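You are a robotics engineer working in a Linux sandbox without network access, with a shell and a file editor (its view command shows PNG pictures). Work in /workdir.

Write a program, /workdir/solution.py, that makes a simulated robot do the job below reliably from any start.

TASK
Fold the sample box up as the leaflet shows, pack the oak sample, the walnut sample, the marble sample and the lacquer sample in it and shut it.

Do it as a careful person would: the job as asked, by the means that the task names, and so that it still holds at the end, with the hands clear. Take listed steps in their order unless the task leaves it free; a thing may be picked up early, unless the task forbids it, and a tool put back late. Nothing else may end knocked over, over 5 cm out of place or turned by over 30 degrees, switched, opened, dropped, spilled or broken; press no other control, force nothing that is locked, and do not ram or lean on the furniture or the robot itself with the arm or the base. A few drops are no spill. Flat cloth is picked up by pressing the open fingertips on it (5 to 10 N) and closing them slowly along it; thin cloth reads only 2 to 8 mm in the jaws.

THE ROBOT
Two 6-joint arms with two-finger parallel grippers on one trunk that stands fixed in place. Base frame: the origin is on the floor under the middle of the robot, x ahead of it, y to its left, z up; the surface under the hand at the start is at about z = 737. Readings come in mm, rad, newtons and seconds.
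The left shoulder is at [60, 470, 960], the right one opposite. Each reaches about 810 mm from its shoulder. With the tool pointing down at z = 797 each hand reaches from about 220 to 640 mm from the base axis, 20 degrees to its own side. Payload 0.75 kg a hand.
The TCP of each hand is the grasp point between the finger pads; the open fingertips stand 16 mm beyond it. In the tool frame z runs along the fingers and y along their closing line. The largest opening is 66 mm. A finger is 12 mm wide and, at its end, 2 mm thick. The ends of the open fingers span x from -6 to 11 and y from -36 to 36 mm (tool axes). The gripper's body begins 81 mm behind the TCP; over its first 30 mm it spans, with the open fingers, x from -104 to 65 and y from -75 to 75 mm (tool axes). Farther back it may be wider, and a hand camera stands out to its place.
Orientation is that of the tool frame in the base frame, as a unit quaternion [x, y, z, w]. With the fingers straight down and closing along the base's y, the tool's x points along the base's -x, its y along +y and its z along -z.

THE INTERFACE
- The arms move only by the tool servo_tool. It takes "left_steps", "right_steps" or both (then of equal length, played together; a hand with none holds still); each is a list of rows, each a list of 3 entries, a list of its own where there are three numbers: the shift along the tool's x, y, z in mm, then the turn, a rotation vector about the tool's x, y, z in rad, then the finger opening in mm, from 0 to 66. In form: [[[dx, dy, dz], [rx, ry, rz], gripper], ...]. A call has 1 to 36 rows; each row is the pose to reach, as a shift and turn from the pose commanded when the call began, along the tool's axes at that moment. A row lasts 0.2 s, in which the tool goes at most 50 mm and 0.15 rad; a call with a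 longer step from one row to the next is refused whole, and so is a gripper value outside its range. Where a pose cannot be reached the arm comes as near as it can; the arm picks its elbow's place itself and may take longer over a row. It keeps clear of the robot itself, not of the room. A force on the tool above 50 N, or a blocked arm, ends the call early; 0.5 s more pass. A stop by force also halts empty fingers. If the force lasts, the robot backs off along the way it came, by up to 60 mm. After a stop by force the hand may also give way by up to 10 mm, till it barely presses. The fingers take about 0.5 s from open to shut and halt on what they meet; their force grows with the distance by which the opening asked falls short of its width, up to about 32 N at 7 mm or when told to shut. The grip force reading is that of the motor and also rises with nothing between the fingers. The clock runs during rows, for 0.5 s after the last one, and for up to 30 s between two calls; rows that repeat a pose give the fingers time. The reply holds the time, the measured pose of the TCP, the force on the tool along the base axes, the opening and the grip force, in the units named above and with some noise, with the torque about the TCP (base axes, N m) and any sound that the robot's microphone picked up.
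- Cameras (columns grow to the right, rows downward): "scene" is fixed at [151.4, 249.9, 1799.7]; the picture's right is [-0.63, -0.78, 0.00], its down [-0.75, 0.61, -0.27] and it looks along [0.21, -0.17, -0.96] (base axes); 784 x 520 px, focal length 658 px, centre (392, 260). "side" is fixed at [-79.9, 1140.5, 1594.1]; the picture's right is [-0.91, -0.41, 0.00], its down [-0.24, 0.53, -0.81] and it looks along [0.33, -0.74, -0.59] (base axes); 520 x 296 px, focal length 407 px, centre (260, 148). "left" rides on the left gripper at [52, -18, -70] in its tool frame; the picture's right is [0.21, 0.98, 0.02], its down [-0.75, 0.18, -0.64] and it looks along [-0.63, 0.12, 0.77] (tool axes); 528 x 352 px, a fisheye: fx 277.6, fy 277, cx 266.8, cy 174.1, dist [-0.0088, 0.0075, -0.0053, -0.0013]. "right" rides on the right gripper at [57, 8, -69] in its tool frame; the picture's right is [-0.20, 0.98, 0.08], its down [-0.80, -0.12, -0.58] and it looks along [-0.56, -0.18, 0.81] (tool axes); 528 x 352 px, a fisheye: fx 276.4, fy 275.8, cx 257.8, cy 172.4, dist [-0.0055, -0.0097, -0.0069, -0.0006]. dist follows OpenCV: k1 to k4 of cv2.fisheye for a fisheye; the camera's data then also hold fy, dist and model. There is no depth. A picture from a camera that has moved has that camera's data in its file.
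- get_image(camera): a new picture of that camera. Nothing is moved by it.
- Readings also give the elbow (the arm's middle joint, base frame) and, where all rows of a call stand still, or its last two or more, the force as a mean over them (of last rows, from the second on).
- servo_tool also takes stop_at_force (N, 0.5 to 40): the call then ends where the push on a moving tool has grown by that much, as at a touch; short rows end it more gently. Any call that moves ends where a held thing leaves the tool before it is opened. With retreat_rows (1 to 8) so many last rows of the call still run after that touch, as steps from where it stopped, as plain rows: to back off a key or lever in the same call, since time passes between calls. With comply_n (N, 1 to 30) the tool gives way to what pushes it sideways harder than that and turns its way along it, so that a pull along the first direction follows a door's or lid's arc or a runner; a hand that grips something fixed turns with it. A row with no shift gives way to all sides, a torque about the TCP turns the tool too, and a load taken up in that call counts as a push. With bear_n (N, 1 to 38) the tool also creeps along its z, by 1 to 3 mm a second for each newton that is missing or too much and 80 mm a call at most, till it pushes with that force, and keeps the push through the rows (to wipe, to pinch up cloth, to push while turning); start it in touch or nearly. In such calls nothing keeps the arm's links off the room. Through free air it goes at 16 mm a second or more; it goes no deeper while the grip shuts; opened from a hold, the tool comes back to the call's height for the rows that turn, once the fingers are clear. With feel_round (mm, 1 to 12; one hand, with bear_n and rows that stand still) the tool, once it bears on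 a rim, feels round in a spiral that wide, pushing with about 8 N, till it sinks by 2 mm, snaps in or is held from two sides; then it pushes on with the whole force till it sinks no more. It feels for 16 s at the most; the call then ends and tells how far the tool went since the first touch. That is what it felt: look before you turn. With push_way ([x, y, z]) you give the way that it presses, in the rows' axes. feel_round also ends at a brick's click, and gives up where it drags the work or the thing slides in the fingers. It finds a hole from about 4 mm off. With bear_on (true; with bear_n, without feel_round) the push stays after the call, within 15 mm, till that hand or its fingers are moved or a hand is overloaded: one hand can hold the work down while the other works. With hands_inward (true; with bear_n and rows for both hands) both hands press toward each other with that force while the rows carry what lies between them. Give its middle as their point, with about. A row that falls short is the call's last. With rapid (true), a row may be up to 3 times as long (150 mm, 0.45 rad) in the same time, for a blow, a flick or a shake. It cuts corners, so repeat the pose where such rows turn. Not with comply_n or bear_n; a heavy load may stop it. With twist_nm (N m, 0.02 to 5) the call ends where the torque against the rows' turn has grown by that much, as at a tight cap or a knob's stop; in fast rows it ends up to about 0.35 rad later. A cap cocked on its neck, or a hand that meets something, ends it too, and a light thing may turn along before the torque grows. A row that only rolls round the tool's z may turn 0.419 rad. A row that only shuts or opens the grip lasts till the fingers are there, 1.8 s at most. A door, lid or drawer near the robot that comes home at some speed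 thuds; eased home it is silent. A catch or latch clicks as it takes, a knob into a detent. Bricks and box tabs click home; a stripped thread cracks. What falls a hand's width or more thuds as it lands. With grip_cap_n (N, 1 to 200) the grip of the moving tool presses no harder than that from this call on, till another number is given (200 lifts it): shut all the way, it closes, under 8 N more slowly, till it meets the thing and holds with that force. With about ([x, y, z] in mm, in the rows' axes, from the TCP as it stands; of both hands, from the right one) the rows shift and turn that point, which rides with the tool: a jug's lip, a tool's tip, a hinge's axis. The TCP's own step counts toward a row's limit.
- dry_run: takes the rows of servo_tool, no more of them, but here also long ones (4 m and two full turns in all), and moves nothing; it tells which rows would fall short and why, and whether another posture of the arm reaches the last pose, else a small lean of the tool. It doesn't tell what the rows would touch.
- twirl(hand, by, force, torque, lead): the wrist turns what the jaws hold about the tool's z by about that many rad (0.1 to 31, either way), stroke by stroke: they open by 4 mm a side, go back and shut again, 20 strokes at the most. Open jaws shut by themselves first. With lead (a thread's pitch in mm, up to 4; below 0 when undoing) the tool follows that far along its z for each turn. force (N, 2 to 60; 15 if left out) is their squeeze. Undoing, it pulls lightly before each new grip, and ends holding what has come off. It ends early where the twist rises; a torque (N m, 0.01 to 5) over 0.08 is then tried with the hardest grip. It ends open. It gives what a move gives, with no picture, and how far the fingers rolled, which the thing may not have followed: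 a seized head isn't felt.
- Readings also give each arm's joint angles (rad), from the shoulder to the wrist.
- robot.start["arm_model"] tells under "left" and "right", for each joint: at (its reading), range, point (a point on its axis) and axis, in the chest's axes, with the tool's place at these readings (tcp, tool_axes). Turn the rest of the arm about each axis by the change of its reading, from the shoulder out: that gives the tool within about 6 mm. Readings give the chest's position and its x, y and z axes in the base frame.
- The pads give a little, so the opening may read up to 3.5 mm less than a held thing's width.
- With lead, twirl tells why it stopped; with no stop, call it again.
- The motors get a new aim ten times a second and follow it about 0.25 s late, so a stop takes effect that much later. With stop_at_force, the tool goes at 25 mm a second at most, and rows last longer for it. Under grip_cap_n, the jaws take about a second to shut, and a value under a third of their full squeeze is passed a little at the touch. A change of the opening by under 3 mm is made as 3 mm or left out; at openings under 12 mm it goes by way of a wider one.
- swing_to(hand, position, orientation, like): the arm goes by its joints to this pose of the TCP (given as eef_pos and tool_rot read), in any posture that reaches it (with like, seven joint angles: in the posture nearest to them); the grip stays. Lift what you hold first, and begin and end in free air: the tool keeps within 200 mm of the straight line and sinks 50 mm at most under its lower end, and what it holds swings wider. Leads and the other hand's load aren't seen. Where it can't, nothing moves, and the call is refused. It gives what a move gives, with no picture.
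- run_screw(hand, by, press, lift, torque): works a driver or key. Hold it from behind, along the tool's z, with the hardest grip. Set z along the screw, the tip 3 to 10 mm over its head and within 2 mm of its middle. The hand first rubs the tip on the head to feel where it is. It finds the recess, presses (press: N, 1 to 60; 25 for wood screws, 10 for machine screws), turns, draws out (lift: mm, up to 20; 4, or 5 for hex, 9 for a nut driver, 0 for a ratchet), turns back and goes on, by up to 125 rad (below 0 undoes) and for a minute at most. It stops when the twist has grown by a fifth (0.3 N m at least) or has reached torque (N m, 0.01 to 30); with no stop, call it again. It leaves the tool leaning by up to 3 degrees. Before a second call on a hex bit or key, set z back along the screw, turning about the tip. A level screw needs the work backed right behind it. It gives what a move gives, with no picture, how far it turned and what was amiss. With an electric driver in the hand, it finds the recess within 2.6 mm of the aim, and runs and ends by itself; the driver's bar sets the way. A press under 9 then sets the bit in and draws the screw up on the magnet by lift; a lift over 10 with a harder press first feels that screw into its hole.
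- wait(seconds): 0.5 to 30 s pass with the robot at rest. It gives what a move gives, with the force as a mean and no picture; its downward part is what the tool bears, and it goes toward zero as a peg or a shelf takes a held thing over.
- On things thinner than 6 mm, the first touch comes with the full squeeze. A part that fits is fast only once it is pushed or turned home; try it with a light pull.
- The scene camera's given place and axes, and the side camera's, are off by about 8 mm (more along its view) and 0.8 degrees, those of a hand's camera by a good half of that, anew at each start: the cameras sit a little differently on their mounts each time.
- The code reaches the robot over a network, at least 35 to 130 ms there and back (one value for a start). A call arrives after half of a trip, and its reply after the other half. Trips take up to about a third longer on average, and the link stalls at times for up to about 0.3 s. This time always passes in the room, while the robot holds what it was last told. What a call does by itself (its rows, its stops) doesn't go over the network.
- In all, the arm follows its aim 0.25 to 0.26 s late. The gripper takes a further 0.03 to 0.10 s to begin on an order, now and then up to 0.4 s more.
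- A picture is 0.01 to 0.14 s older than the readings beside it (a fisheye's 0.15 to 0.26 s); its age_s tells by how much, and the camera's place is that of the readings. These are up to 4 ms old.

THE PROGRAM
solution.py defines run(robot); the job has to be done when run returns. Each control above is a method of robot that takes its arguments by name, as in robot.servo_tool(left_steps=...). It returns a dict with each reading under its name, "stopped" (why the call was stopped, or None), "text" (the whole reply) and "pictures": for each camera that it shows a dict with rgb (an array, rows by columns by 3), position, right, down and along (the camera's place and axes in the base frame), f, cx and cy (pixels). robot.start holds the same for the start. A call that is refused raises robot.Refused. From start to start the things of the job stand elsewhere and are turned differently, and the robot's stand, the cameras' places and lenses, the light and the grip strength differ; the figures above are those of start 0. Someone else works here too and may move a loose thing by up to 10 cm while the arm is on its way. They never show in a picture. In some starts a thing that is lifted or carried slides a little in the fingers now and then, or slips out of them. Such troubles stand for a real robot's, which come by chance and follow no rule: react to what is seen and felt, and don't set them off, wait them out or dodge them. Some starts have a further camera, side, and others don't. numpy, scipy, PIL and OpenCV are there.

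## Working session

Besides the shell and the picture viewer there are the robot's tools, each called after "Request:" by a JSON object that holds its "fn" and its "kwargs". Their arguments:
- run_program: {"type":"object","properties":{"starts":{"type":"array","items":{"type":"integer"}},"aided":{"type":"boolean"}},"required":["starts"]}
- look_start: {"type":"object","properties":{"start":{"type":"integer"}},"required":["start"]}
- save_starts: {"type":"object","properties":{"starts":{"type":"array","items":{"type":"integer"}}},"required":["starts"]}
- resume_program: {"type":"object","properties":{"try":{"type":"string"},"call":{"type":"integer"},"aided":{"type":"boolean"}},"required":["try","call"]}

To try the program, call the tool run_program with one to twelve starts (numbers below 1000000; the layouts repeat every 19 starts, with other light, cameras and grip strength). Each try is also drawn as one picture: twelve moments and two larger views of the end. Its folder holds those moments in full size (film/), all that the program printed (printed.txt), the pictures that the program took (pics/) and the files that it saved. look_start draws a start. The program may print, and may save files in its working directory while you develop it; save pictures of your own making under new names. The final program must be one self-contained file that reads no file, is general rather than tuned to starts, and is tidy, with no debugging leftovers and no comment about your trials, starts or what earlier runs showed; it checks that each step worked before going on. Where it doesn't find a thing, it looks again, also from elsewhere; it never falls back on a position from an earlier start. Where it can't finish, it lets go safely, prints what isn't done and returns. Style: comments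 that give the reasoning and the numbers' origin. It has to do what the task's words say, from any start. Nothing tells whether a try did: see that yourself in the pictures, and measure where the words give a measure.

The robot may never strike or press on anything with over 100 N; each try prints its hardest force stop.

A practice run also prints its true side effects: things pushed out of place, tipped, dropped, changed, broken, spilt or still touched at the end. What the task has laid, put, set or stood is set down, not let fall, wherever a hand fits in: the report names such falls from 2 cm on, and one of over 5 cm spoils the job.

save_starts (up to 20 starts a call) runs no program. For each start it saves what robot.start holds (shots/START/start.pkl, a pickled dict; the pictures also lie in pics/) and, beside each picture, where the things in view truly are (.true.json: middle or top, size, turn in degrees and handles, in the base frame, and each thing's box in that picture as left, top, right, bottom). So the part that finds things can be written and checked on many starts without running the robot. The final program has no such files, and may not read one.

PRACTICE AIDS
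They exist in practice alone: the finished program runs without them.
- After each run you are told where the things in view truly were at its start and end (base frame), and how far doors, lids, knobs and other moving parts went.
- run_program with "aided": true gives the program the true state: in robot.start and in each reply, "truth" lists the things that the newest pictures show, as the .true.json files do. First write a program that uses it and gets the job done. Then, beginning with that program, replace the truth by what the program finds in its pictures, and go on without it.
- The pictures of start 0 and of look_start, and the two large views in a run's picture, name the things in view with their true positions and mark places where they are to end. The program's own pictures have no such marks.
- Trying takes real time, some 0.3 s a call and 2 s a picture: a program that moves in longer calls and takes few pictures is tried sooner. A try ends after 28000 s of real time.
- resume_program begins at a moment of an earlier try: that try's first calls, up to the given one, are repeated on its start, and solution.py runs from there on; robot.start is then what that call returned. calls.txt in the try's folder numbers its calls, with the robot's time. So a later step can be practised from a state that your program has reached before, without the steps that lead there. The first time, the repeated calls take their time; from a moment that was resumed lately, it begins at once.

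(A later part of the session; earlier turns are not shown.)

```bash
cd /workdir && wc -l src/*.py
```

```text
  478 src/a_core.py
  405 src/b_vision.py
  117 src/c_table.py
  193 src/d_bench.py
  409 src/e_fold.py
  276 src/f_pack.py
   59 src/g_run.py
   75 src/z_dev.py
 2012 total
```

```bash
cd /workdir && cat src/a_core.py
```

```text
"""Fold the sample box, pack the four samples in it and shut it.

The blank lies loose and its creases spring back, so it is first slid to where both
arms reach it: one hand holds it down while the other bends a panel past its place.
The hand cameras are calibrated on the flat blank, and after every step a hinged
model of the blank is fitted to their pictures to see what the step achieved.

Lengths are in mm, forces in N, joint angles in rad and all other angles in degrees.
The box frame has its origin on the table under the middle of the box's floor, with
y toward the lid and z up.
"""
import re
from collections import namedtuple
from itertools import product

import cv2
import numpy as np
from scipy import ndimage
from scipy.optimize import linear_sum_assignment
from scipy.spatial.distance import cdist
from scipy.spatial.transform import Rotation


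class Setback(Exception):
    """A step did not go as planned; it may be tried again after a new look."""


class GiveUp(Exception):
    """The job cannot be finished."""


# ---------------------------------------------------------------- geometry

UP = np.array([0.0, 0.0, 1.0])

# A pose of a hand: the point midway between its fingertips, its axes, its opening.
Pose = namedtuple("Pose", "p R width")


def vec(*values):
    return np.array(values, float)


def norm(v):
    return np.linalg.norm(v, axis=-1)


def cos_sin(angle):
    return vec(np.cos(np.radians(angle)), np.sin(np.radians(angle)))


def level(angle):
    """The horizontal unit vector with that bearing."""
    return vec(*cos_sin(angle), 0)


def bearing(v):
    return np.degrees(np.arctan2(v[1], v[0]))


def wrap(angle):
    return (angle + 180) % 360 - 180


def about(axis, radians):
    """Rotation about the coordinate axis 0, 1 or 2."""
    j, k = (axis + 1) % 3, (axis + 2) % 3
    R = np.eye(3)
    R[j, j] = R[k, k] = np.cos(radians)
    R[k, j] = np.sin(radians)
    R[j, k] = -R[k, j]
    return R


def rot_x(angle):
    return about(0, np.radians(angle))


def rot_y(angle):
    return about(1, np.radians(angle))


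def rot_z(angle):
    return about(2, np.radians(angle))


def from_rotvec(v):
    return cv2.Rodrigues(np.asarray(v, float))[0]


def to_rotvec(R):
    return Rotation.from_matrix(R).as_rotvec()


def tipped(toward, angle):
    """Rotation that tips the vertical over by `angle` toward a bearing."""
    return rot_z(toward) @ rot_y(angle) @ rot_z(-toward)


def hand_axes(closing, lean=0, tilt=0, flip=1):
    """Axes of a hand that points down and closes along the bearing `closing`.

    `tilt` tips the hand's body away from that bearing, `lean` tips it sideways
    (both fingertips stay level), and `flip` = -1 turns it half round.
    """
    down = np.array([[0, flip, 0], [flip, 0, 0], [0, 0, -1.0]])
    return rot_z(closing) @ rot_y(-tilt) @ rot_x(-lean) @ down


def shifted(pose, shift):
    return pose._replace(p=pose.p + shift)


def opened(pose, width):
    return pose._replace(width=width)


def between(start, poses, step, turn):
    """The poses with others filled in, at most `step` mm and `turn` rad apart."""
    filled = []
    for end in poses:
        swing = to_rotvec(start.R.T @ end.R)
        count = int(np.ceil(max(norm(end.p - start.p) / step, norm(swing) / turn, 1)))
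        for part in np.arange(1, count + 1) / count:
            filled.append(Pose(start.p + (end.p - start.p) * part,
                               start.R @ from_rotvec(swing * part), end.width))
        start = end
    return filled


# ---------------------------------------------------------------- one arm

# Link lengths, the kink of the upper arm and the joint ranges, from the arm model.
UPPER_ARM, FOREARM, WRIST_TO_TIP, KINK = 305.85, 300.0, 215.7, 0.19595
JOINT_LOW = vec(-3.054, -1.815, 0.035, -3.054, -1.8326, -3.054)
JOINT_HIGH = vec(3.054, 1.2217, 3.107, 3.054, 2.199, 3.054)
TCP_TO_TIP, OPEN = 16.0, 66.0
# How the soft joints lag their command, identified from commands and readings:
# stiffness (N m/rad), sag per N m of gravity, and the dead band of friction (rad).
STIFFNESS = vec(200, 300, 400, 75, 100, 30)
SAG = vec(0, -0.0028, -0.0018, -0.0135, -0.0026, 0)
DEAD_BAND = vec(0.0022, 0.0077, 0.0072, 0.0005, 0.003, 0.0007)
DEAD_BAND_PER_LOAD = vec(0, 0.0015, 0, 0, 0, 0)
# Balls that cover the hand, measured in pictures of it: tool x, tool y (a finger's
# from its pad), height above the fingertips, radius.
FINGER_BALLS = [(0, 2, 5, 6), (0, 5, 20, 12), (0, 10, 45, 19), (0, 12, 75, 26)]
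BODY_BALLS = ([(0, y, 107, 27) for y in (-54, -20, 20, 54)]
              + [(0, 0, height, 40) for height in (145, 185, 216)]
              + [(58, 0, 97, 25), (-55, 0, 135, 33), (-80, 0, 135, 33)])


class Arm:
    """Kinematics of one arm, and what has to be commanded to get it somewhere.

    `q` are true joint angles: the readings plus the calibrated `offset`.
    """

    def __init__(self, name, reply):
        self.name = name
        self.side = 1 if name == "left" else -1
        self.signs = vec(-self.side, 1, 1, -self.side, 1, -self.side)
        self.shoulder = vec(60, 470 * self.side, reply["chest position"][2])
        # Calibration: joint offsets, shift of the shoulder, error of the camera mount.
        self.offset, self.shift, self.mount = np.zeros(6), np.zeros(3), np.zeros(6)
        self.push = np.zeros(3)  # force that the fingertips are to exert
        self.read(reply)
        self.start_over(min(self.width, OPEN))

    def read(self, reply):
        # The position is read more finely than the joints, so it refines them.
        q = np.delete(reply[self.name + "_joint angles"], 2)
        R = self.forward(q)[1]
        tip = reply[self.name + "_eef_pos"] + R[:, 2] * TCP_TO_TIP + self.shift
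        self.reading = self.inverse(tip, R, q)
        self.width = reply[self.name + "_width"]

    @property
    def q(self):
        return self.reading + self.offset

    @property
    def pose(self):
        return Pose(*self.forward(self.q), self.width)

    def stopped(self):
        """After a stop the robot commands the place where the arm is, sag included."""
        self.command = self.reading + self.lead(self.q, 0)
        self.command_known = False

    def start_over(self, width):
        """Take the place where the arm is as its goal."""
        self.stopped()
        self.goal_q, self.goal = self.q, opened(self.pose, width)
        self.heading, self.trim = np.zeros(6), np.zeros(6)

    def chain(self, q):
        """Shoulder, elbow, wrist, the tool's axes and the six joint axes."""
        a = q * self.signs
        waist = about(2, a[0])
        fore = waist @ about(1, a[1] + a[2] - np.pi / 2)
        rolled = fore @ about(0, a[3])
        R = (rolled @ about(1, a[4]) @ about(0, a[5]))[:, ::-1] * [-1, 1, 1]
        shoulder = self.shoulder + self.shift
        elbow = shoulder + waist @ about(1, a[1] + KINK)[:, 2] * UPPER_ARM
        axes = vec(waist[:, 2], waist[:, 1], waist[:, 1], fore[:, 0], rolled[:, 1], R[:, 2])
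        return shoulder, elbow, elbow + fore[:, 0] * FOREARM, R, axes * self.signs[:, None]

    def forward(self, q):
        wrist, R = self.chain(q)[2:4]
        return wrist + R[:, 2] * WRIST_TO_TIP, R

    def inverse(self, p, R, near):
        """Joint angles for a pose: of the two wrist postures, the one nearer `near`."""
        wrist = p - R[:, 2] * WRIST_TO_TIP - self.shoulder - self.shift
        a, b = UPPER_ARM, FOREARM
        span = np.clip(norm(wrist), 20, a + b - 1e-3)
        upper = (np.arctan2(norm(wrist[:2]), wrist[2])
                 - np.arccos((a * a + span * span - b * b) / (2 * a * span)))
        bend = np.pi - np.arccos((a * a + b * b - span * span) / (2 * a * b))
        waist = np.arctan2(wrist[1], wrist[0])
        fore = about(2, waist) @ about(1, upper + bend - np.pi / 2)
        M = fore.T @ (R * [-1, 1, 1])[:, ::-1]
        postures = []
        for k in (1, -1):
            q = self.signs * vec(waist, upper - KINK, bend + KINK,
                                 np.arctan2(k * M[1, 0], -k * M[2, 0]),
                                 k * np.arccos(np.clip(M[0, 0], -1, 1)),
                                 np.arctan2(k * M[0, 1], k * M[0, 2]))
            postures.append(near + (q - near + np.pi) % (2 * np.pi) - np.pi)
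        return min(postures, key=lambda q: abs(q - near).sum())

    def posture(self, pose):
        """Joint angles for a pose, with the forearm not rolled much past a quarter turn."""
        q = self.inverse(pose.p, pose.R, vec(0.8, 0.8, 1, 0, 0.3, 0))
        other = q * [1, 1, 1, 1, -1, 1] - np.sign(q) * [0, 0, 0, np.pi, 0, np.pi]
        return min(q, other, key=lambda q: abs(q[3]) + 0.66 * (q[4] < 0))

    def lead(self, q, heading):
        """How far the command must lie ahead of q, for joints going by `heading`."""
        shoulder, elbow, wrist, R, axes = self.chain(q)
        pivots = vec(shoulder, shoulder, elbow, wrist, wrist, wrist)
        load = np.zeros(6)
        for mass, middle, carriers in ((0.8, 0.3 * shoulder + 0.7 * elbow, 2),
                                       (0.85, 0.3 * elbow + 0.7 * wrist, 3),
                                       (0.9, wrist + R[:, 2] * 90, 5)):
            lever = middle - pivots
            torque = (axes[:, 1] * lever[:, 0] - axes[:, 0] * lever[:, 1]) * mass * 9.81e-3
            load[:carriers] += torque[:carriers]
        return load * SAG + heading * (DEAD_BAND + abs(load) * DEAD_BAND_PER_LOAD)

    def command_for(self, q):
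        """The command that brings the joints to q while the tips exert `push`."""
        shoulder, elbow, wrist, R, axes = self.chain(q)
        levers = (wrist + R[:, 2] * WRIST_TO_TIP
                  - vec(shoulder, shoulder, elbow, wrist, wrist, wrist))
        give = np.cross(axes, levers) @ self.push / 1000 / STIFFNESS
        return q - self.offset + self.lead(q, self.heading) + self.trim + give

    def tcp(self, command):
        """The TCP's pose for a command, as the robot itself reckons it."""
        p, R = self.forward(command)
        return p - self.shift - R[:, 2] * TCP_TO_TIP, R

    def balls(self, q, width):
        """Rows of x, y, z, radius that cover the hand and the forearm."""
        _, elbow, wrist, R, _ = self.chain(q)
        hand = vec(*[(x, k * (width / 2 + y), height, radius)
                     for x, y, height, radius in FINGER_BALLS for k in (1, -1)], *BODY_BALLS)
        hand[:, 2] = WRIST_TO_TIP - hand[:, 2]
        hand[:, :3] = wrist + hand[:, :3] @ R.T
        forearm = np.full((6, 4), 40.0)
        forearm[:, :3] = wrist + np.outer(np.arange(1, 7) / 6, elbow - wrist)
        return np.vstack([hand, forearm])

    def drawn_in(self, pose):
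        """The pose, drawn toward the shoulder if the wrist would be out of reach."""
        wrist = pose.p - pose.R[:, 2] * WRIST_TO_TIP - self.shoulder
        reach = np.sqrt(592 ** 2 - wrist[2] ** 2) - 0.15 * max(wrist[2], 0)
        return shifted(pose, -wrist * [1, 1, 0] * max(0, 1 - reach / norm(wrist[:2])))


def gap(balls, others):
    """The least distance between two sets of balls."""
    if not len(balls) or not len(others):
        return np.inf
    return (cdist(balls[:, :3], others[:, :3]) - balls[:, 3:] - others[:, 3]).min()


# ---------------------------------------------------------------- moving both arms

# The platform that carries the arms overhangs the table: front edge, underside, top.
PLATFORM_X, PLATFORM_LOW, PLATFORM_HIGH = 192.0, 773.0, 833.0
TABLE_Z = 737.0  # as told, to within 10 mm; the calibration finds the true height
NO_BALLS = np.zeros((0, 4))

# A checked way for one arm. `margin` is the room to spare, in mm or their like.
Way = namedtuple("Way", "arm make option poses q balls margin cost")


class Rig:
    """Plans and sends the motions of the two arms."""

    def __init__(self, robot):
        self.robot = robot
        self.left, self.right = self.arms = [Arm(name, robot.start) for name in ("left", "right")]
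        self.obstacles = NO_BALLS  # the leaflet's stand
        self.table_z = TABLE_Z
        self.clicks = 0

    def other(self, arm):
        return self.right if arm is self.left else self.left

    def call(self, control, **arguments):
        try:
            reply = getattr(self.robot, control)(**arguments)
        except self.robot.Refused as refusal:
            raise Setback(f"{control} was refused: {refusal}") from None
        if control != "get_image":
            for arm in self.arms:
                arm.read(reply)
        self.clicks += reply["text"].count("click")
        DEV.reply(control, reply)  # DEV
        return reply

    def wait(self, seconds):
        self.call("wait", seconds=seconds)

    def move(self, arm, poses, step=25, turn=0.1, dwell=0, touching=False, **options):
        """Go through the poses in straight lines, then stay for `dwell` rows.

        In free air, what the arm falls short by is trimmed off its next commands.
        """
        poses = between(arm.goal, poses, step, turn)
        free = not (touching or arm.push.any())
        q, moved_from, rows = arm.goal_q, (arm.q if free else arm.goal_q.copy()), []
        for pose in poses + poses[-1:] * dwell:
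            q = arm.inverse(pose.p, pose.R, q)
            if (np.any(q - arm.offset < JOINT_LOW + 0.02) or np.any(q - arm.offset > JOINT_HIGH - 0.02)
                    or norm(arm.forward(q)[0] - pose.p) > 1):
                raise Setback(f"the {arm.name} arm does not reach {pose.p.round()}")
            moving = abs(q - moved_from) > 0.0015
            arm.heading[moving] = np.sign(q - moved_from)[moving]
            moved_from[moving] = q[moving]
            rows.append((arm.command_for(q), float(np.clip(pose.width, 0, OPEN))))
        arm.goal_q, arm.goal = q, poses[-1]
        self.send(arm, rows, 42 if free else 12, options)
        if free:
            arm.trim += 0.7 * np.clip(q - arm.q, -0.01, 0.01)

    def send(self, arm, rows, longest, options):
        """Send joint commands as servo rows, each within the limits for a row."""
        while rows:
            split, last = [], arm.command
            for command, width in rows:
                (p0, R0), (p1, R1) = arm.tcp(last), arm.tcp(command)
                count = int(np.ceil(max(norm(p1 - p0) / longest, norm(to_rotvec(R0.T @ R1)) / 0.135,
                                        abs(command - last).max() / 0.16, 1) - 1e-3))
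                split += [(last + (command - last) * k / count, width) for k in range(1, count + 1)]
                last = command
            p0, R0 = arm.tcp(arm.command)
            steps = []
            for command, width in split[:36]:
                p, R = arm.tcp(command)
                steps.append([(R0.T @ (p - p0)).tolist(), to_rotvec(R0.T @ R).tolist(), width])
            reply = self.call("servo_tool", **{arm.name + "_steps": steps}, **options)
            arm.command, rows = command, split[36:]
            if "held thing left" in reply["text"]:
                # Card that slides in the jaws ends a call too; callers check the opening.
                arm.stopped()
                row = re.search(r"in row (\d+)", reply["text"])
                rows = split[(int(row.group(1)) if row else len(steps)) - 1:]
            elif reply["stopped"] or "out of reach" in reply["text"]:
                arm.start_over(width)
                raise Setback(f"the {arm.name} arm was stopped: {reply['stopped'] or 'out of reach'}")

    def settle(self, arm):
        """In free air, close in on the goal until it is met to about a millimetre."""
        for _ in range(3):
            if norm(arm.pose.p - arm.goal.p) > 1.2:
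                self.move(arm, [arm.goal])

    def insist(self, arm):
        """Against springy card the arm gives by about 2 mm a newton: push to make that up."""
        for _ in range(2):
            short = arm.goal.p - arm.pose.p
            if norm(short) > 1.5:
                arm.push = arm.push + np.clip(0.6 * short, -4, 4)
                self.move(arm, [arm.goal])

    def pin_command(self, arm):
        """Rows count from the last command, which only swing_to sets outright."""
        if not arm.command_known:
            arm.trim[:] = 0
            command = arm.command_for(arm.goal_q)
            p, R = arm.tcp(command)
            self.call("swing_to", hand=arm.name, position=p.tolist(),
                      orientation=Rotation.from_matrix(R).as_quat().tolist(),
                      like=np.insert(command, 2, 0).tolist())
            arm.command, arm.command_known = command, True

    def room(self, balls):
        """Distance of balls from platform and obstacles, and but for fingers from the table."""
        x, _, z, radius = balls.T
        beyond = np.maximum([x - PLATFORM_X, np.maximum(z - PLATFORM_HIGH, PLATFORM_LOW - z)], 0)
        return min((np.hypot(*beyond) - radius).min(), gap(balls, self.obstacles),
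                   (z - radius)[radius > 20].min() - self.table_z)

    def ways(self, arm, make, options, cost=lambda *option: 0, avoid=NO_BALLS):
        """The options for which the arm can go through the poses `make(*option)`."""
        found = []
        for option in options:
            poses = make(*option)
            q = first = arm.posture(poses[0])
            margin, balls = np.inf, []
            for pose in poses:
                last, q = q, arm.inverse(pose.p, pose.R, q)
                # Keep off the joints' ends, the stretched elbow and the straight wrist.
                margin = min(margin, 200 * (min(*(q - JOINT_LOW), *(JOINT_HIGH - q)) - 0.05),
                             200 * (q[2] - 0.4), 200 * (abs(q[4]) - 0.15),
                             40 * (1.2 - abs(q[3] - last[3])))
                if margin < 0:
                    break
                balls.append(arm.balls(q, pose.width))
            else:
                balls = np.vstack(balls)
                # The balls are up to 10 mm larger than what they cover.
                margin = min(margin, self.room(balls) + 10, gap(balls, avoid) + 3)
                if margin > 0:
                    found.append(Way(arm, make, option, poses, first, balls, margin, cost(*option)))
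        return found

    def clearance(self, way):
        """The way's margin, with the other arm where it now is."""
        other = self.other(way.arm)
        return min(way.margin, gap(way.balls, other.balls(other.q, other.width)) + 10)

    @staticmethod
    def merit(way, margin):
        """Room counts up to 25 mm; beyond, what is cheap and needs little turning wins."""
        return min(margin, 25) - way.cost - 0.5 * abs(way.q - way.arm.goal_q)[3:].sum()

    def best(self, ways, purpose):
        if not ways:
            raise Setback(f"no hand reaches to {purpose}")
        way = max(ways, key=lambda way: self.merit(way, self.clearance(way)))
        DEV.log("plan", purpose, way.arm.name, way.option, round(way.margin), round(self.clearance(way)))  # DEV
        return way

    def travel(self, arm, pose, near, avoid):
        """Go to a pose by the joints, as directly as the things to `avoid` allow."""
        self.pin_command(arm)
        other = self.other(arm)
        avoid = np.vstack([avoid, other.balls(other.q, other.width)])
        end = arm.inverse(pose.p, pose.R, near)
        lowest = min(arm.goal.p[2], pose.p[2])

        def raised(pose, q, rise, aside):
            pose = arm.drawn_in(shifted(pose, vec(0, aside * arm.side, rise)))
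            return arm.inverse(pose.p, pose.R, q)

        routes = []
        for rise, aside in ((0, 0), (50, 0), (120, 0), (50, 100), (150, 150)):
            knots = [arm.goal_q, end]
            if rise:
                knots[1:1] = [raised(arm.goal, arm.goal_q, rise, aside), raised(pose, end, rise, aside)]
            route = np.vstack([np.linspace(a, b, int(abs(b - a).max() / 0.09) + 2)[1:]
                               for a, b in zip(knots, knots[1:])])
            poses = [Pose(*arm.forward(q), pose.width) for q in route]
            balls = np.vstack([arm.balls(q, max(pose.width, arm.width)) for q in route])
            dip = lowest - min(step.p[2] for step in poses)
            routes.append((min(self.room(balls), gap(balls, avoid), 25 - dip, 15) - 0.02 * rise, poses))
            if routes[-1][0] > 11:
                break
        room, poses = max(routes, key=lambda route: route[0])
        if room < 5: DEV.log("tight travel", arm.name, [round(r[0]) for r in routes])  # DEV
        if room < -15:
            raise Setback(f"the {arm.name} arm finds no free way")
        self.move(arm, poses, step=40, turn=0.13, dwell=1)
```

```bash
cd /workdir && cat src/b_vision.py
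```

```text
# ---------------------------------------------------------------- pictures

def sample_at(image, uv, outside=0):
    """The image's values at pixel places of the shape (rows, columns, 2)."""
    return cv2.remap(image, uv.astype(np.float32), None, cv2.INTER_LINEAR,
                     borderMode=cv2.BORDER_CONSTANT, borderValue=outside)


class View:
    """A picture, the place of its camera, and which pixels the robot itself hides."""

    def __init__(self, picture, rig, arm=None):
        self.arm = arm
        self.rgb = np.asarray(picture["rgb"])
        self.focal = vec(picture["f"], picture.get("fy", picture["f"]))
        self.centre = vec(picture["cx"], picture["cy"]) - 0.5  # to pixel middles
        self.fisheye = list(picture["dist"]) if picture.get("model") == "fisheye" else None
        self.p = vec(*picture["position"])
        self.R = from_rotvec(to_rotvec(vec(picture["right"], picture["down"], picture["along"]).T))
        self.robot_balls = np.vstack([other.balls(other.q, other.width)
                                      for other in rig.arms if other is not arm])
        if arm:
            self.reading, self.width = arm.reading, arm.width
            tip, R = arm.forward(arm.reading)
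            self.on_tool = R.T @ (self.p - tip + arm.shift), R.T @ self.R
        self.locate()
        self.develop()

    def locate(self):
        """Place a hand's camera by the arm's calibration."""
        if self.arm:
            tip, R = self.arm.forward(self.reading + self.arm.offset)
            self.p = tip + R @ (self.on_tool[0] + self.arm.mount[:3])
            self.R = R @ from_rotvec(self.arm.mount[3:]) @ self.on_tool[1]

    def develop(self):
        """Colour ratios, which shadows hardly change, and the mask of hidden pixels."""
        smooth = cv2.GaussianBlur(self.rgb.astype(np.float32), (0, 0), 0.7)
        logs = np.log(smooth + 6)
        self.light = logs.mean(axis=2)
        self.tint = logs[..., ::2] - logs[..., 1:2]  # red and blue against green
        self.red_less_blue = smooth[..., 0] - smooth[..., 2]
        rows, columns = self.light.shape
        pixels = np.dstack(np.meshgrid(np.arange(0.5, columns, 2), np.arange(0.5, rows, 2)))
        rays = self.rays(pixels)
        to_balls = self.robot_balls[:, :3] - self.p
        tangent = np.sqrt(np.maximum(norm(to_balls) ** 2 - (self.robot_balls[:, 3] + 6) ** 2, 0))
        hidden = (rays @ to_balls.T > tangent).any(axis=2)
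        for z in (PLATFORM_LOW, PLATFORM_HIGH):
            x = self.p[0] + rays[..., 0] * (z - self.p[2]) / np.minimum(rays[..., 2], -1e-3)
            hidden |= (x < PLATFORM_X + 6) & (self.p[2] > z)
        if self.fisheye:
            hidden |= norm((pixels - self.centre) / self.focal) > 1.05  # the lens's dark rim
        self.hidden = cv2.resize(hidden.astype(np.float32), (columns, rows))
        if self.arm:
            self.hide_fingers()

    def hide_fingers(self):
        tip, R = self.arm.forward(self.reading + self.arm.offset)
        for k in (1, -1):
            rings = []
            for height in np.r_[-4, 0:100:6]:
                across = np.interp(height, [0, 55, 70, 95], [6, 22, 31, 25]) + 4
                thick = np.interp(height, [0, 45, 70], [2, 20, 25]) + 4
                ring = vec(*[(x, k * (self.width / 2 + y), -height)
                             for x in (-across, 0, across) for y in (-3, thick / 2, thick)])
                rings.append(self.project(tip + ring @ R.T))
            for pair in zip(rings, rings[1:]):
                cv2.fillConvexPoly(self.hidden, cv2.convexHull(np.vstack(pair).astype(np.int32)), 1)

    def stretch(self, angle):
        """The fisheye's distortion factor at an angle off its axis."""
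        return np.polyval([*self.fisheye[::-1], 1], np.minimum(angle, 1.3) ** 2)

    def lens(self, points):
        if self.fisheye:
            off_axis = np.hypot(points[..., 0], points[..., 1]) + 1e-9
            angle = np.arctan2(off_axis, points[..., 2])
            scale = angle * self.stretch(angle) / off_axis
        else:
            scale = 1 / np.maximum(points[..., 2], 1)
        return self.centre + self.focal * points[..., :2] * scale[..., None]

    def project(self, points):
        return self.lens((points - self.p) @ self.R)

    def rays(self, uv):
        flat = (uv - self.centre) / self.focal
        size = norm(flat)[..., None] + 1e-9
        angle = size / self.stretch(size / self.stretch(size)) if self.fisheye else np.arctan(size)
        return np.concatenate([flat / size * np.sin(angle), np.cos(angle)], -1) @ self.R.T

    def seen_at(self, image, points):
        uv = self.project(points)
        return sample_at(image, uv)[sample_at(self.hidden, uv, 1) == 0]

    def learn_colours(self, on_table, on_card=None):
        """Take the table's tint from the bluest of some places, the card's from others.

        `warmth` is then 0 on the table, 1 on card and about 0.4 on grey things.
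        """
        red_less_blue = np.float32([1, -1])
        tints, lights = (self.seen_at(image, on_table) for image in (self.tint, self.light))
        if len(tints) < 100:
            self.hidden[:], tints, lights = 1, self.tint[0], self.light[0]
        blue = tints @ red_less_blue < np.percentile(tints @ red_less_blue, 6) + 0.15
        tint = np.median(tints[blue], axis=0)
        self.colour = np.dstack([self.tint, self.light - np.percentile(lights[blue], 85)])
        # Things differ from the table in tint or, like white marble, are far lighter.
        unlike = np.maximum(norm(self.tint - tint) / max(0.55 * norm(tint), 0.09),
                            self.colour[..., 2] / 0.25)
        self.thing = np.float32(np.interp(unlike, [0.75, 1.25], [-1, 1]))
        warmth = (self.tint - tint) @ red_less_blue
        card = [] if on_card is None else self.seen_at(warmth, on_card)
        self.warmth = warmth / (max(float(np.percentile(card, 60)), 0.4) if len(card) > 20 else 0.65)
        self.card = np.float32(np.interp(self.warmth, [0.15, 0.35, 0.55, 0.8], [-1, 0, 0, 1])
                               * (self.hidden == 0))


# ---------------------------------------------------------------- the blank

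# The blank as measured in calibrated pictures of it. Each panel has the panel it
# hangs on, the bearing in which it leaves its crease, the crease's distance from the
# origin along that bearing, and its outline in the flat blank.
Panel = namedtuple("Panel", "parent outward crease outline")
CARD = 3.0  # thickness; the creases lie halfway through it


def mirrored(half):
    return half + [(-x, y) for x, y in half[::-1]]


def cut_panels():
    panels = {
        "floor": Panel(None, 0, 0, mirrored([(91.5, -86.5), (91.5, 86.5)])),
        "front wall": Panel("floor", -90, 86.5, mirrored([(91.5, -134.6), (91.5, -86.5)])),
        "wall top": Panel("front wall", -90, 134.6, mirrored([(88.5, -141.5), (88.5, -134.6)])),
        "inner wall": Panel("wall top", -90, 141.5, mirrored(
            [(32, -188), (35, -191), (65, -191), (68, -188), (86, -188), (88.5, -141.5)])),
        "back wall": Panel("floor", 90, 86.5, mirrored([(91.5, 86.5), (91.5, 134.5)])),
        "lid": Panel("back wall", 90, 134.5, mirrored([(88.5, 134.5), (88.5, 297)])),
        "flap": Panel("lid", 90, 297, mirrored([(82.3, 297), (70.5, 336.5)])),
    }
    pairs = {
        "side": Panel("floor", 0, 91.5, [(91.5, -83), (139.5, -83), (139.5, 83), (91.5, 83)]),
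        "front ear": Panel("side", -90, 83, [(93.5, -143.7), (127, -143.7), (137.5, -123),
                                             (137.5, -83), (93.5, -83)]),
        "back ear": Panel("side", 90, 83, [(93.5, 83), (137.5, 83), (137.5, 120),
                                           (127, 137.7), (93.5, 137.7)]),
        "wing": Panel("lid", 0, 87, [(87, 140), (97, 143), (106, 151), (115, 162),
                                     (127, 182), (127, 275), (87, 290)]),
    }
    for name, (parent, outward, crease, outline) in pairs.items():
        for which in ("right ", "left "):
            panels[which + name] = Panel(which + parent if parent in pairs else parent,
                                         outward, crease, outline)
            outward, outline = wrap(180 - outward), [(-x, y) for x, y in outline[::-1]]
    return panels


def rim_points():
    """Points about 5 mm apart round every panel, their outward normals, their panels."""
    points, normals, owners = [], [], []
    for index, panel in enumerate(PANELS.values()):
        corners = np.array([(x, y, CARD / 2) for x, y in panel.outline])
        for a, b in zip(corners, np.roll(corners, -1, axis=0)):
            for point in np.linspace(a, b, int(norm(b - a) / 5) + 1, endpoint=False):
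                points.append(point)
                normals.append(np.cross(b - a, UP) / norm(b - a) * (norm(point - a) > 0))
                owners.append(index)
    return np.array(points), np.array(normals), np.array(owners)


PANELS = cut_panels()
RIM, RIM_NORMAL, RIM_OWNER = rim_points()


class Blank:
    """Where the blank lies and how far each crease is folded."""

    def __init__(self, place, yaw, angles=()):
        self.place, self.yaw = np.array(place, float), yaw
        self.angle = {**dict.fromkeys(PANELS, 0.0), **dict(angles)}

    def folded(self, angles):
        """A copy with some creases at other angles."""
        return Blank(self.place, self.yaw, {**self.angle, **angles})

    def slid(self, goal, part):
        """A copy that has gone a part of the way to where another blank lies."""
        shift = (goal.place - self.place) * [1, 1, 0]
        return Blank(self.place + shift * part, self.yaw + wrap(goal.yaw - self.yaw) * part, self.angle)

    def to_base(self, points):
        return np.asarray(points, float) @ rot_z(self.yaw).T + self.place

    def to_box(self, points):
        return (points - self.place) @ rot_z(self.yaw)

    def frames(self):
        """For each panel the turn and shift from the flat blank to the base frame."""
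        frames = {None: (rot_z(self.yaw), self.place)}
        for name, panel in PANELS.items():
            R, shift = frames[panel.parent]
            if self.angle[name]:
                fold = tipped(panel.outward, -self.angle[name])
                crease = vec(*cos_sin(panel.outward) * panel.crease, CARD / 2)
                R, shift = R @ fold, shift + R @ (crease - fold @ crease)
            frames[name] = R, shift
        return frames

    def rim(self):
        """The panels' rim points, their outward normals and the normals of their faces."""
        frames = self.frames()
        R, shift = (np.array([frames[name][k] for name in PANELS])[RIM_OWNER] for k in (0, 1))
        return (np.einsum("nij,nj->ni", R, RIM) + shift,
                np.einsum("nij,nj->ni", R, RIM_NORMAL), R[:, :, 2])

    def balls(self):
        """Small balls along the edges and across the faces of what stands off the table."""
        rim = self.rim()[0]
        lid = rim[RIM_OWNER == list(PANELS).index("lid")]
        points = np.vstack([rim[::2], (lid[::6] + lid.mean(axis=0)) / 2])
        points = points[points[:, 2] > self.place[2] + 10]
        return np.column_stack([points, np.full(len(points), CARD / 2)])

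    def touch(self, point, closing, lean=0, tilt=0, flip=1, width=OPEN, finger=0):
        """The pose that puts a fingertip's lower corner at a point of the box frame.

        `finger` is 1 for the one on the side of the bearing `closing`, -1 for the
        other and 0 for the middle between them.
        """
        R = hand_axes(closing, lean, tilt, flip)
        corner = vec(-6 * np.sign(round(R[2, 0], 2)), finger * flip * width / 2, 0)
        return Pose(self.to_base(point - R @ corner), rot_z(self.yaw) @ R, width)

    def pinch(self, panel, point, coming_from, lean, flip, width):
        """The pose of jaws round a panel; point and bearing are those in the flat blank."""
        R, shift = self.frames()[panel]
        return Pose(R @ vec(*point, CARD / 2) + shift, R @ hand_axes(coming_from, lean, -90, flip), width)


def filled(outlines, shape):
    """Mask of the panels, given their rim points' places in a picture or a map."""
    mask = np.zeros(shape, np.uint8)
    corners = np.round(np.clip(outlines, -3000, 3000) * 8).astype(np.int32)
    for index in range(len(PANELS)):
        cv2.fillPoly(mask, [corners[RIM_OWNER == index]], 1, shift=3)
    return mask


# Rim points found in a picture: which ones, on which face, where, and the edge's normal.
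Edges = namedtuple("Edges", "index face uv normal sought")


def find_edges(view, blank, search):
    """Steps from card to table within `search` pixels of the model's silhouette."""
    points, outward, faces = blank.rim()
    uv = view.project(points)
    along = view.project(points + np.cross(faces, outward)) - uv
    normal = along[:, ::-1] * [1, -1] / (norm(along)[:, None] + 1e-9)
    normal *= np.sign(((view.project(points + outward) - uv) * normal).sum(1))[:, None]
    # Of the card's two faces, the one that lies farther out makes the silhouette.
    to_face = view.project(points + faces * CARD / 2) - uv
    face = np.sign((to_face * normal).sum(1))[:, None]
    covered = filled(uv, view.light.shape).astype(np.float32)
    uv = uv + face * to_face

    def across(steps):
        return uv[:, None] + normal[:, None] * np.asarray(steps)[:, None]

    sought = ((sample_at(covered, across([2.5, 4, 6])).max(1) < 0.3) & outward.any(1)
              & (sample_at(view.hidden, across([-4, 0, 4]), 1).max(1) == 0))
    steps = np.arange(-search - 4, search + 4.1, 0.5)
    warmth, redness = sample_at(view.warmth, across(steps)), sample_at(view.red_less_blue, across(steps))
    seen = sample_at(view.hidden, across(steps), 1) == 0
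    is_step = seen[:, :-16] & seen[:, 16:] & (warmth[:, :-16] > 0.65) & (warmth[:, 16:] < 0.33)
    drop = redness[:, 6:-10] - redness[:, 10:-6]
    peak = (drop * is_step * (1 - 0.3 * abs(steps[8:-8]) / search)).argmax(1)
    rows = np.arange(len(peak))
    index = np.flatnonzero(sought & is_step[rows, peak] & (drop[rows, peak] > 4)
                           & (peak > 0) & (peak < drop.shape[1] - 1))
    a, b, c = (drop[index, peak[index] + k] for k in (-1, 0, 1))
    offset = steps[8:-8][peak[index]] + 0.5 * np.clip(0.5 * (a - c) / np.minimum(a - 2 * b + c, -1e-6), -1, 1)
    return Edges(index, face[index], uv[index] + normal[index] * offset[:, None], normal[index], sought.sum())


def fit(sightings, apply, spread, searches):
    """Fit blanks to their silhouettes; `sightings` are pairs of a view and a blank.

    `apply(x)` changes blanks or calibrations by x, which is expected to be of the size
    `spread`. Returns the numbers of rim points that match and that should be seen,
    and the uncertainty that is left of x.
    """
    def misses(x):
        apply(x * spread)
        rims = {blank: blank.rim() for blank in {blank for _, blank in sightings}}
        out = []
        for (view, blank), edges in zip(sightings, found):
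            points, _, faces = rims[blank]
            uv = view.project(points[edges.index] + faces[edges.index] * edges.face * CARD / 2)
            out.append(((uv - edges.uv) * edges.normal).sum(1))
        return np.concatenate(out)

    x, unit = np.zeros(len(spread)), np.eye(len(spread))
    for search in searches:
        found = [find_edges(view, blank, search) for view, blank in sightings]
        miss = misses(x)
        slopes = np.array([misses(x + 1e-3 * step) - miss for step in unit]).T / 1e-3
        for tolerance in vec(0.6, 0.3, 0.15) * search:
            # Neighbouring points share their errors, so each counts as if 1.5 px off.
            weights = 1 / (1 + (miss / tolerance) ** 2) / max(1.5, tolerance) ** 2
            information = slopes.T * weights @ slopes + unit
            x -= np.linalg.solve(information, slopes.T @ (weights * miss) + x)
            miss = misses(x)
    DEV.fit = dict(found=found, miss=miss)  # DEV
    return ((abs(miss) < 1.2).sum(), sum(edges.sought for edges in found),
            np.sqrt(np.diag(np.linalg.inv(information))) * spread)


class Grid:
    """Square cells over a part of the table; rows go along x and columns along y."""

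    def __init__(self, low, high, cell):
        self.low, self.cell = vec(*low), cell
        self.xy = np.dstack(np.meshgrid(*(np.arange(a, b, cell) for a, b in zip(low, high)), indexing="ij"))
        self.shape = self.xy.shape[:2]

    def at_height(self, z):
        return np.dstack([self.xy, np.full(self.shape, z)])

    def uv(self, points):
        return ((points[..., :2] - self.low) / self.cell)[..., ::-1]


# All that the hands can reach and what stands just beyond it.
WORK_AREA = Grid((60, -560), (900, 760), 5)


def search_blank(views, blank):
    """Put the blank where its footprint best matches the views, wherever that is."""
    grid, size = WORK_AREA, 70
    evidence = sum(sample_at(view.card, view.project(grid.at_height(blank.place[2] + CARD))) for view in views)
    evidence = np.pad(np.tanh(evidence), size)
    rim, best = blank.to_box(blank.rim()[0]), -np.inf
    for yaw in range(-180, 180, 4):
        inside = filled((rim @ rot_z(yaw).T)[:, 1::-1] / grid.cell + size, (2 * size + 1,) * 2)
        ring = cv2.dilate(inside, np.ones((11, 11))) - inside
        # A tan floor looks like card as well, so the table round the blank counts more.
        score = cv2.matchTemplate(evidence, np.float32(inside - 2.5 * ring), cv2.TM_CCORR)
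        if score.max() > best:
            best, blank.yaw = score.max(), yaw
            blank.place[:2] = grid.xy[np.unravel_index(score.argmax(), score.shape)]


def calibrate(rig, sightings, searches):
    """Fit the flat blank's places, the table's height and both arms' errors at once."""
    blanks = list({id(blank): blank for _, blank in sightings}.values())
    places = [(blank.place.copy(), blank.yaw) for blank in blanks]
    # The hands lie 2 to 6 degrees and the cameras some millimetres off their readings.
    arm_spread = [0.02, 0.008, 0.008, 0.05, 0.02, 0.05] + [1] * 3 + [3.5] * 3 + [0.007] * 3
    errors = np.concatenate([np.r_[arm.offset, arm.shift, arm.mount] for arm in rig.arms])

    def apply(x):
        for arm, values in zip(rig.arms, (errors + x[:30]).reshape(2, 15)):
            arm.offset, arm.shift, arm.mount = np.split(values, [6, 9])
        for blank, (place, yaw), change in zip(blanks, places, x[31:].reshape(-1, 3)):
            blank.place, blank.yaw = place + vec(*change[:2], x[30]), yaw + change[2]
        for view, _ in sightings:
            view.locate()

    goals = [arm.goal_q - arm.offset for arm in rig.arms]
    result = fit(sightings, apply, vec(*arm_spread * 2, 8, *[30, 30, 6] * len(blanks)), searches)
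    for arm, goal in zip(rig.arms, goals):
        arm.goal_q = goal + arm.offset
        arm.goal = Pose(*arm.forward(arm.goal_q), arm.goal.width)
    return result


def place_fixed_camera(view, blank):
    """Correct a fixed camera's place, which is given 8 mm and 0.8 degrees off."""
    p, R = view.p, view.R

    def apply(x):
        view.p, view.R = p + x[:3], from_rotvec(x[3:]) @ R

    matched, sought, _ = fit([(view, blank)], apply, vec(8, 8, 8, 0.014, 0.014, 0.014), (24, 12, 6, 3))
    return matched > max(40, 0.6 * sought)


def track(views, blank, unsure):
    """Fit the blank's place and folds to the views; tells whether they match."""
    place, yaw, angles = blank.place.copy(), blank.yaw, dict(blank.angle)
    bent = [name for name in PANELS if angles[name]]

    def apply(x):
        blank.place, blank.yaw = place + x[:3], yaw + x[3]
        blank.angle.update({name: angles[name] + change for name, change in zip(bent, x[4:])})

    matched, sought, _ = fit([(view, blank) for view in views], apply,
                             vec(10, 10, 0.3, 3, *[0.3] * len(bent)), (24, 12, 6, 3))
    DEV.match = matched, sought  # DEV
    return matched > 0.3 * sought
```

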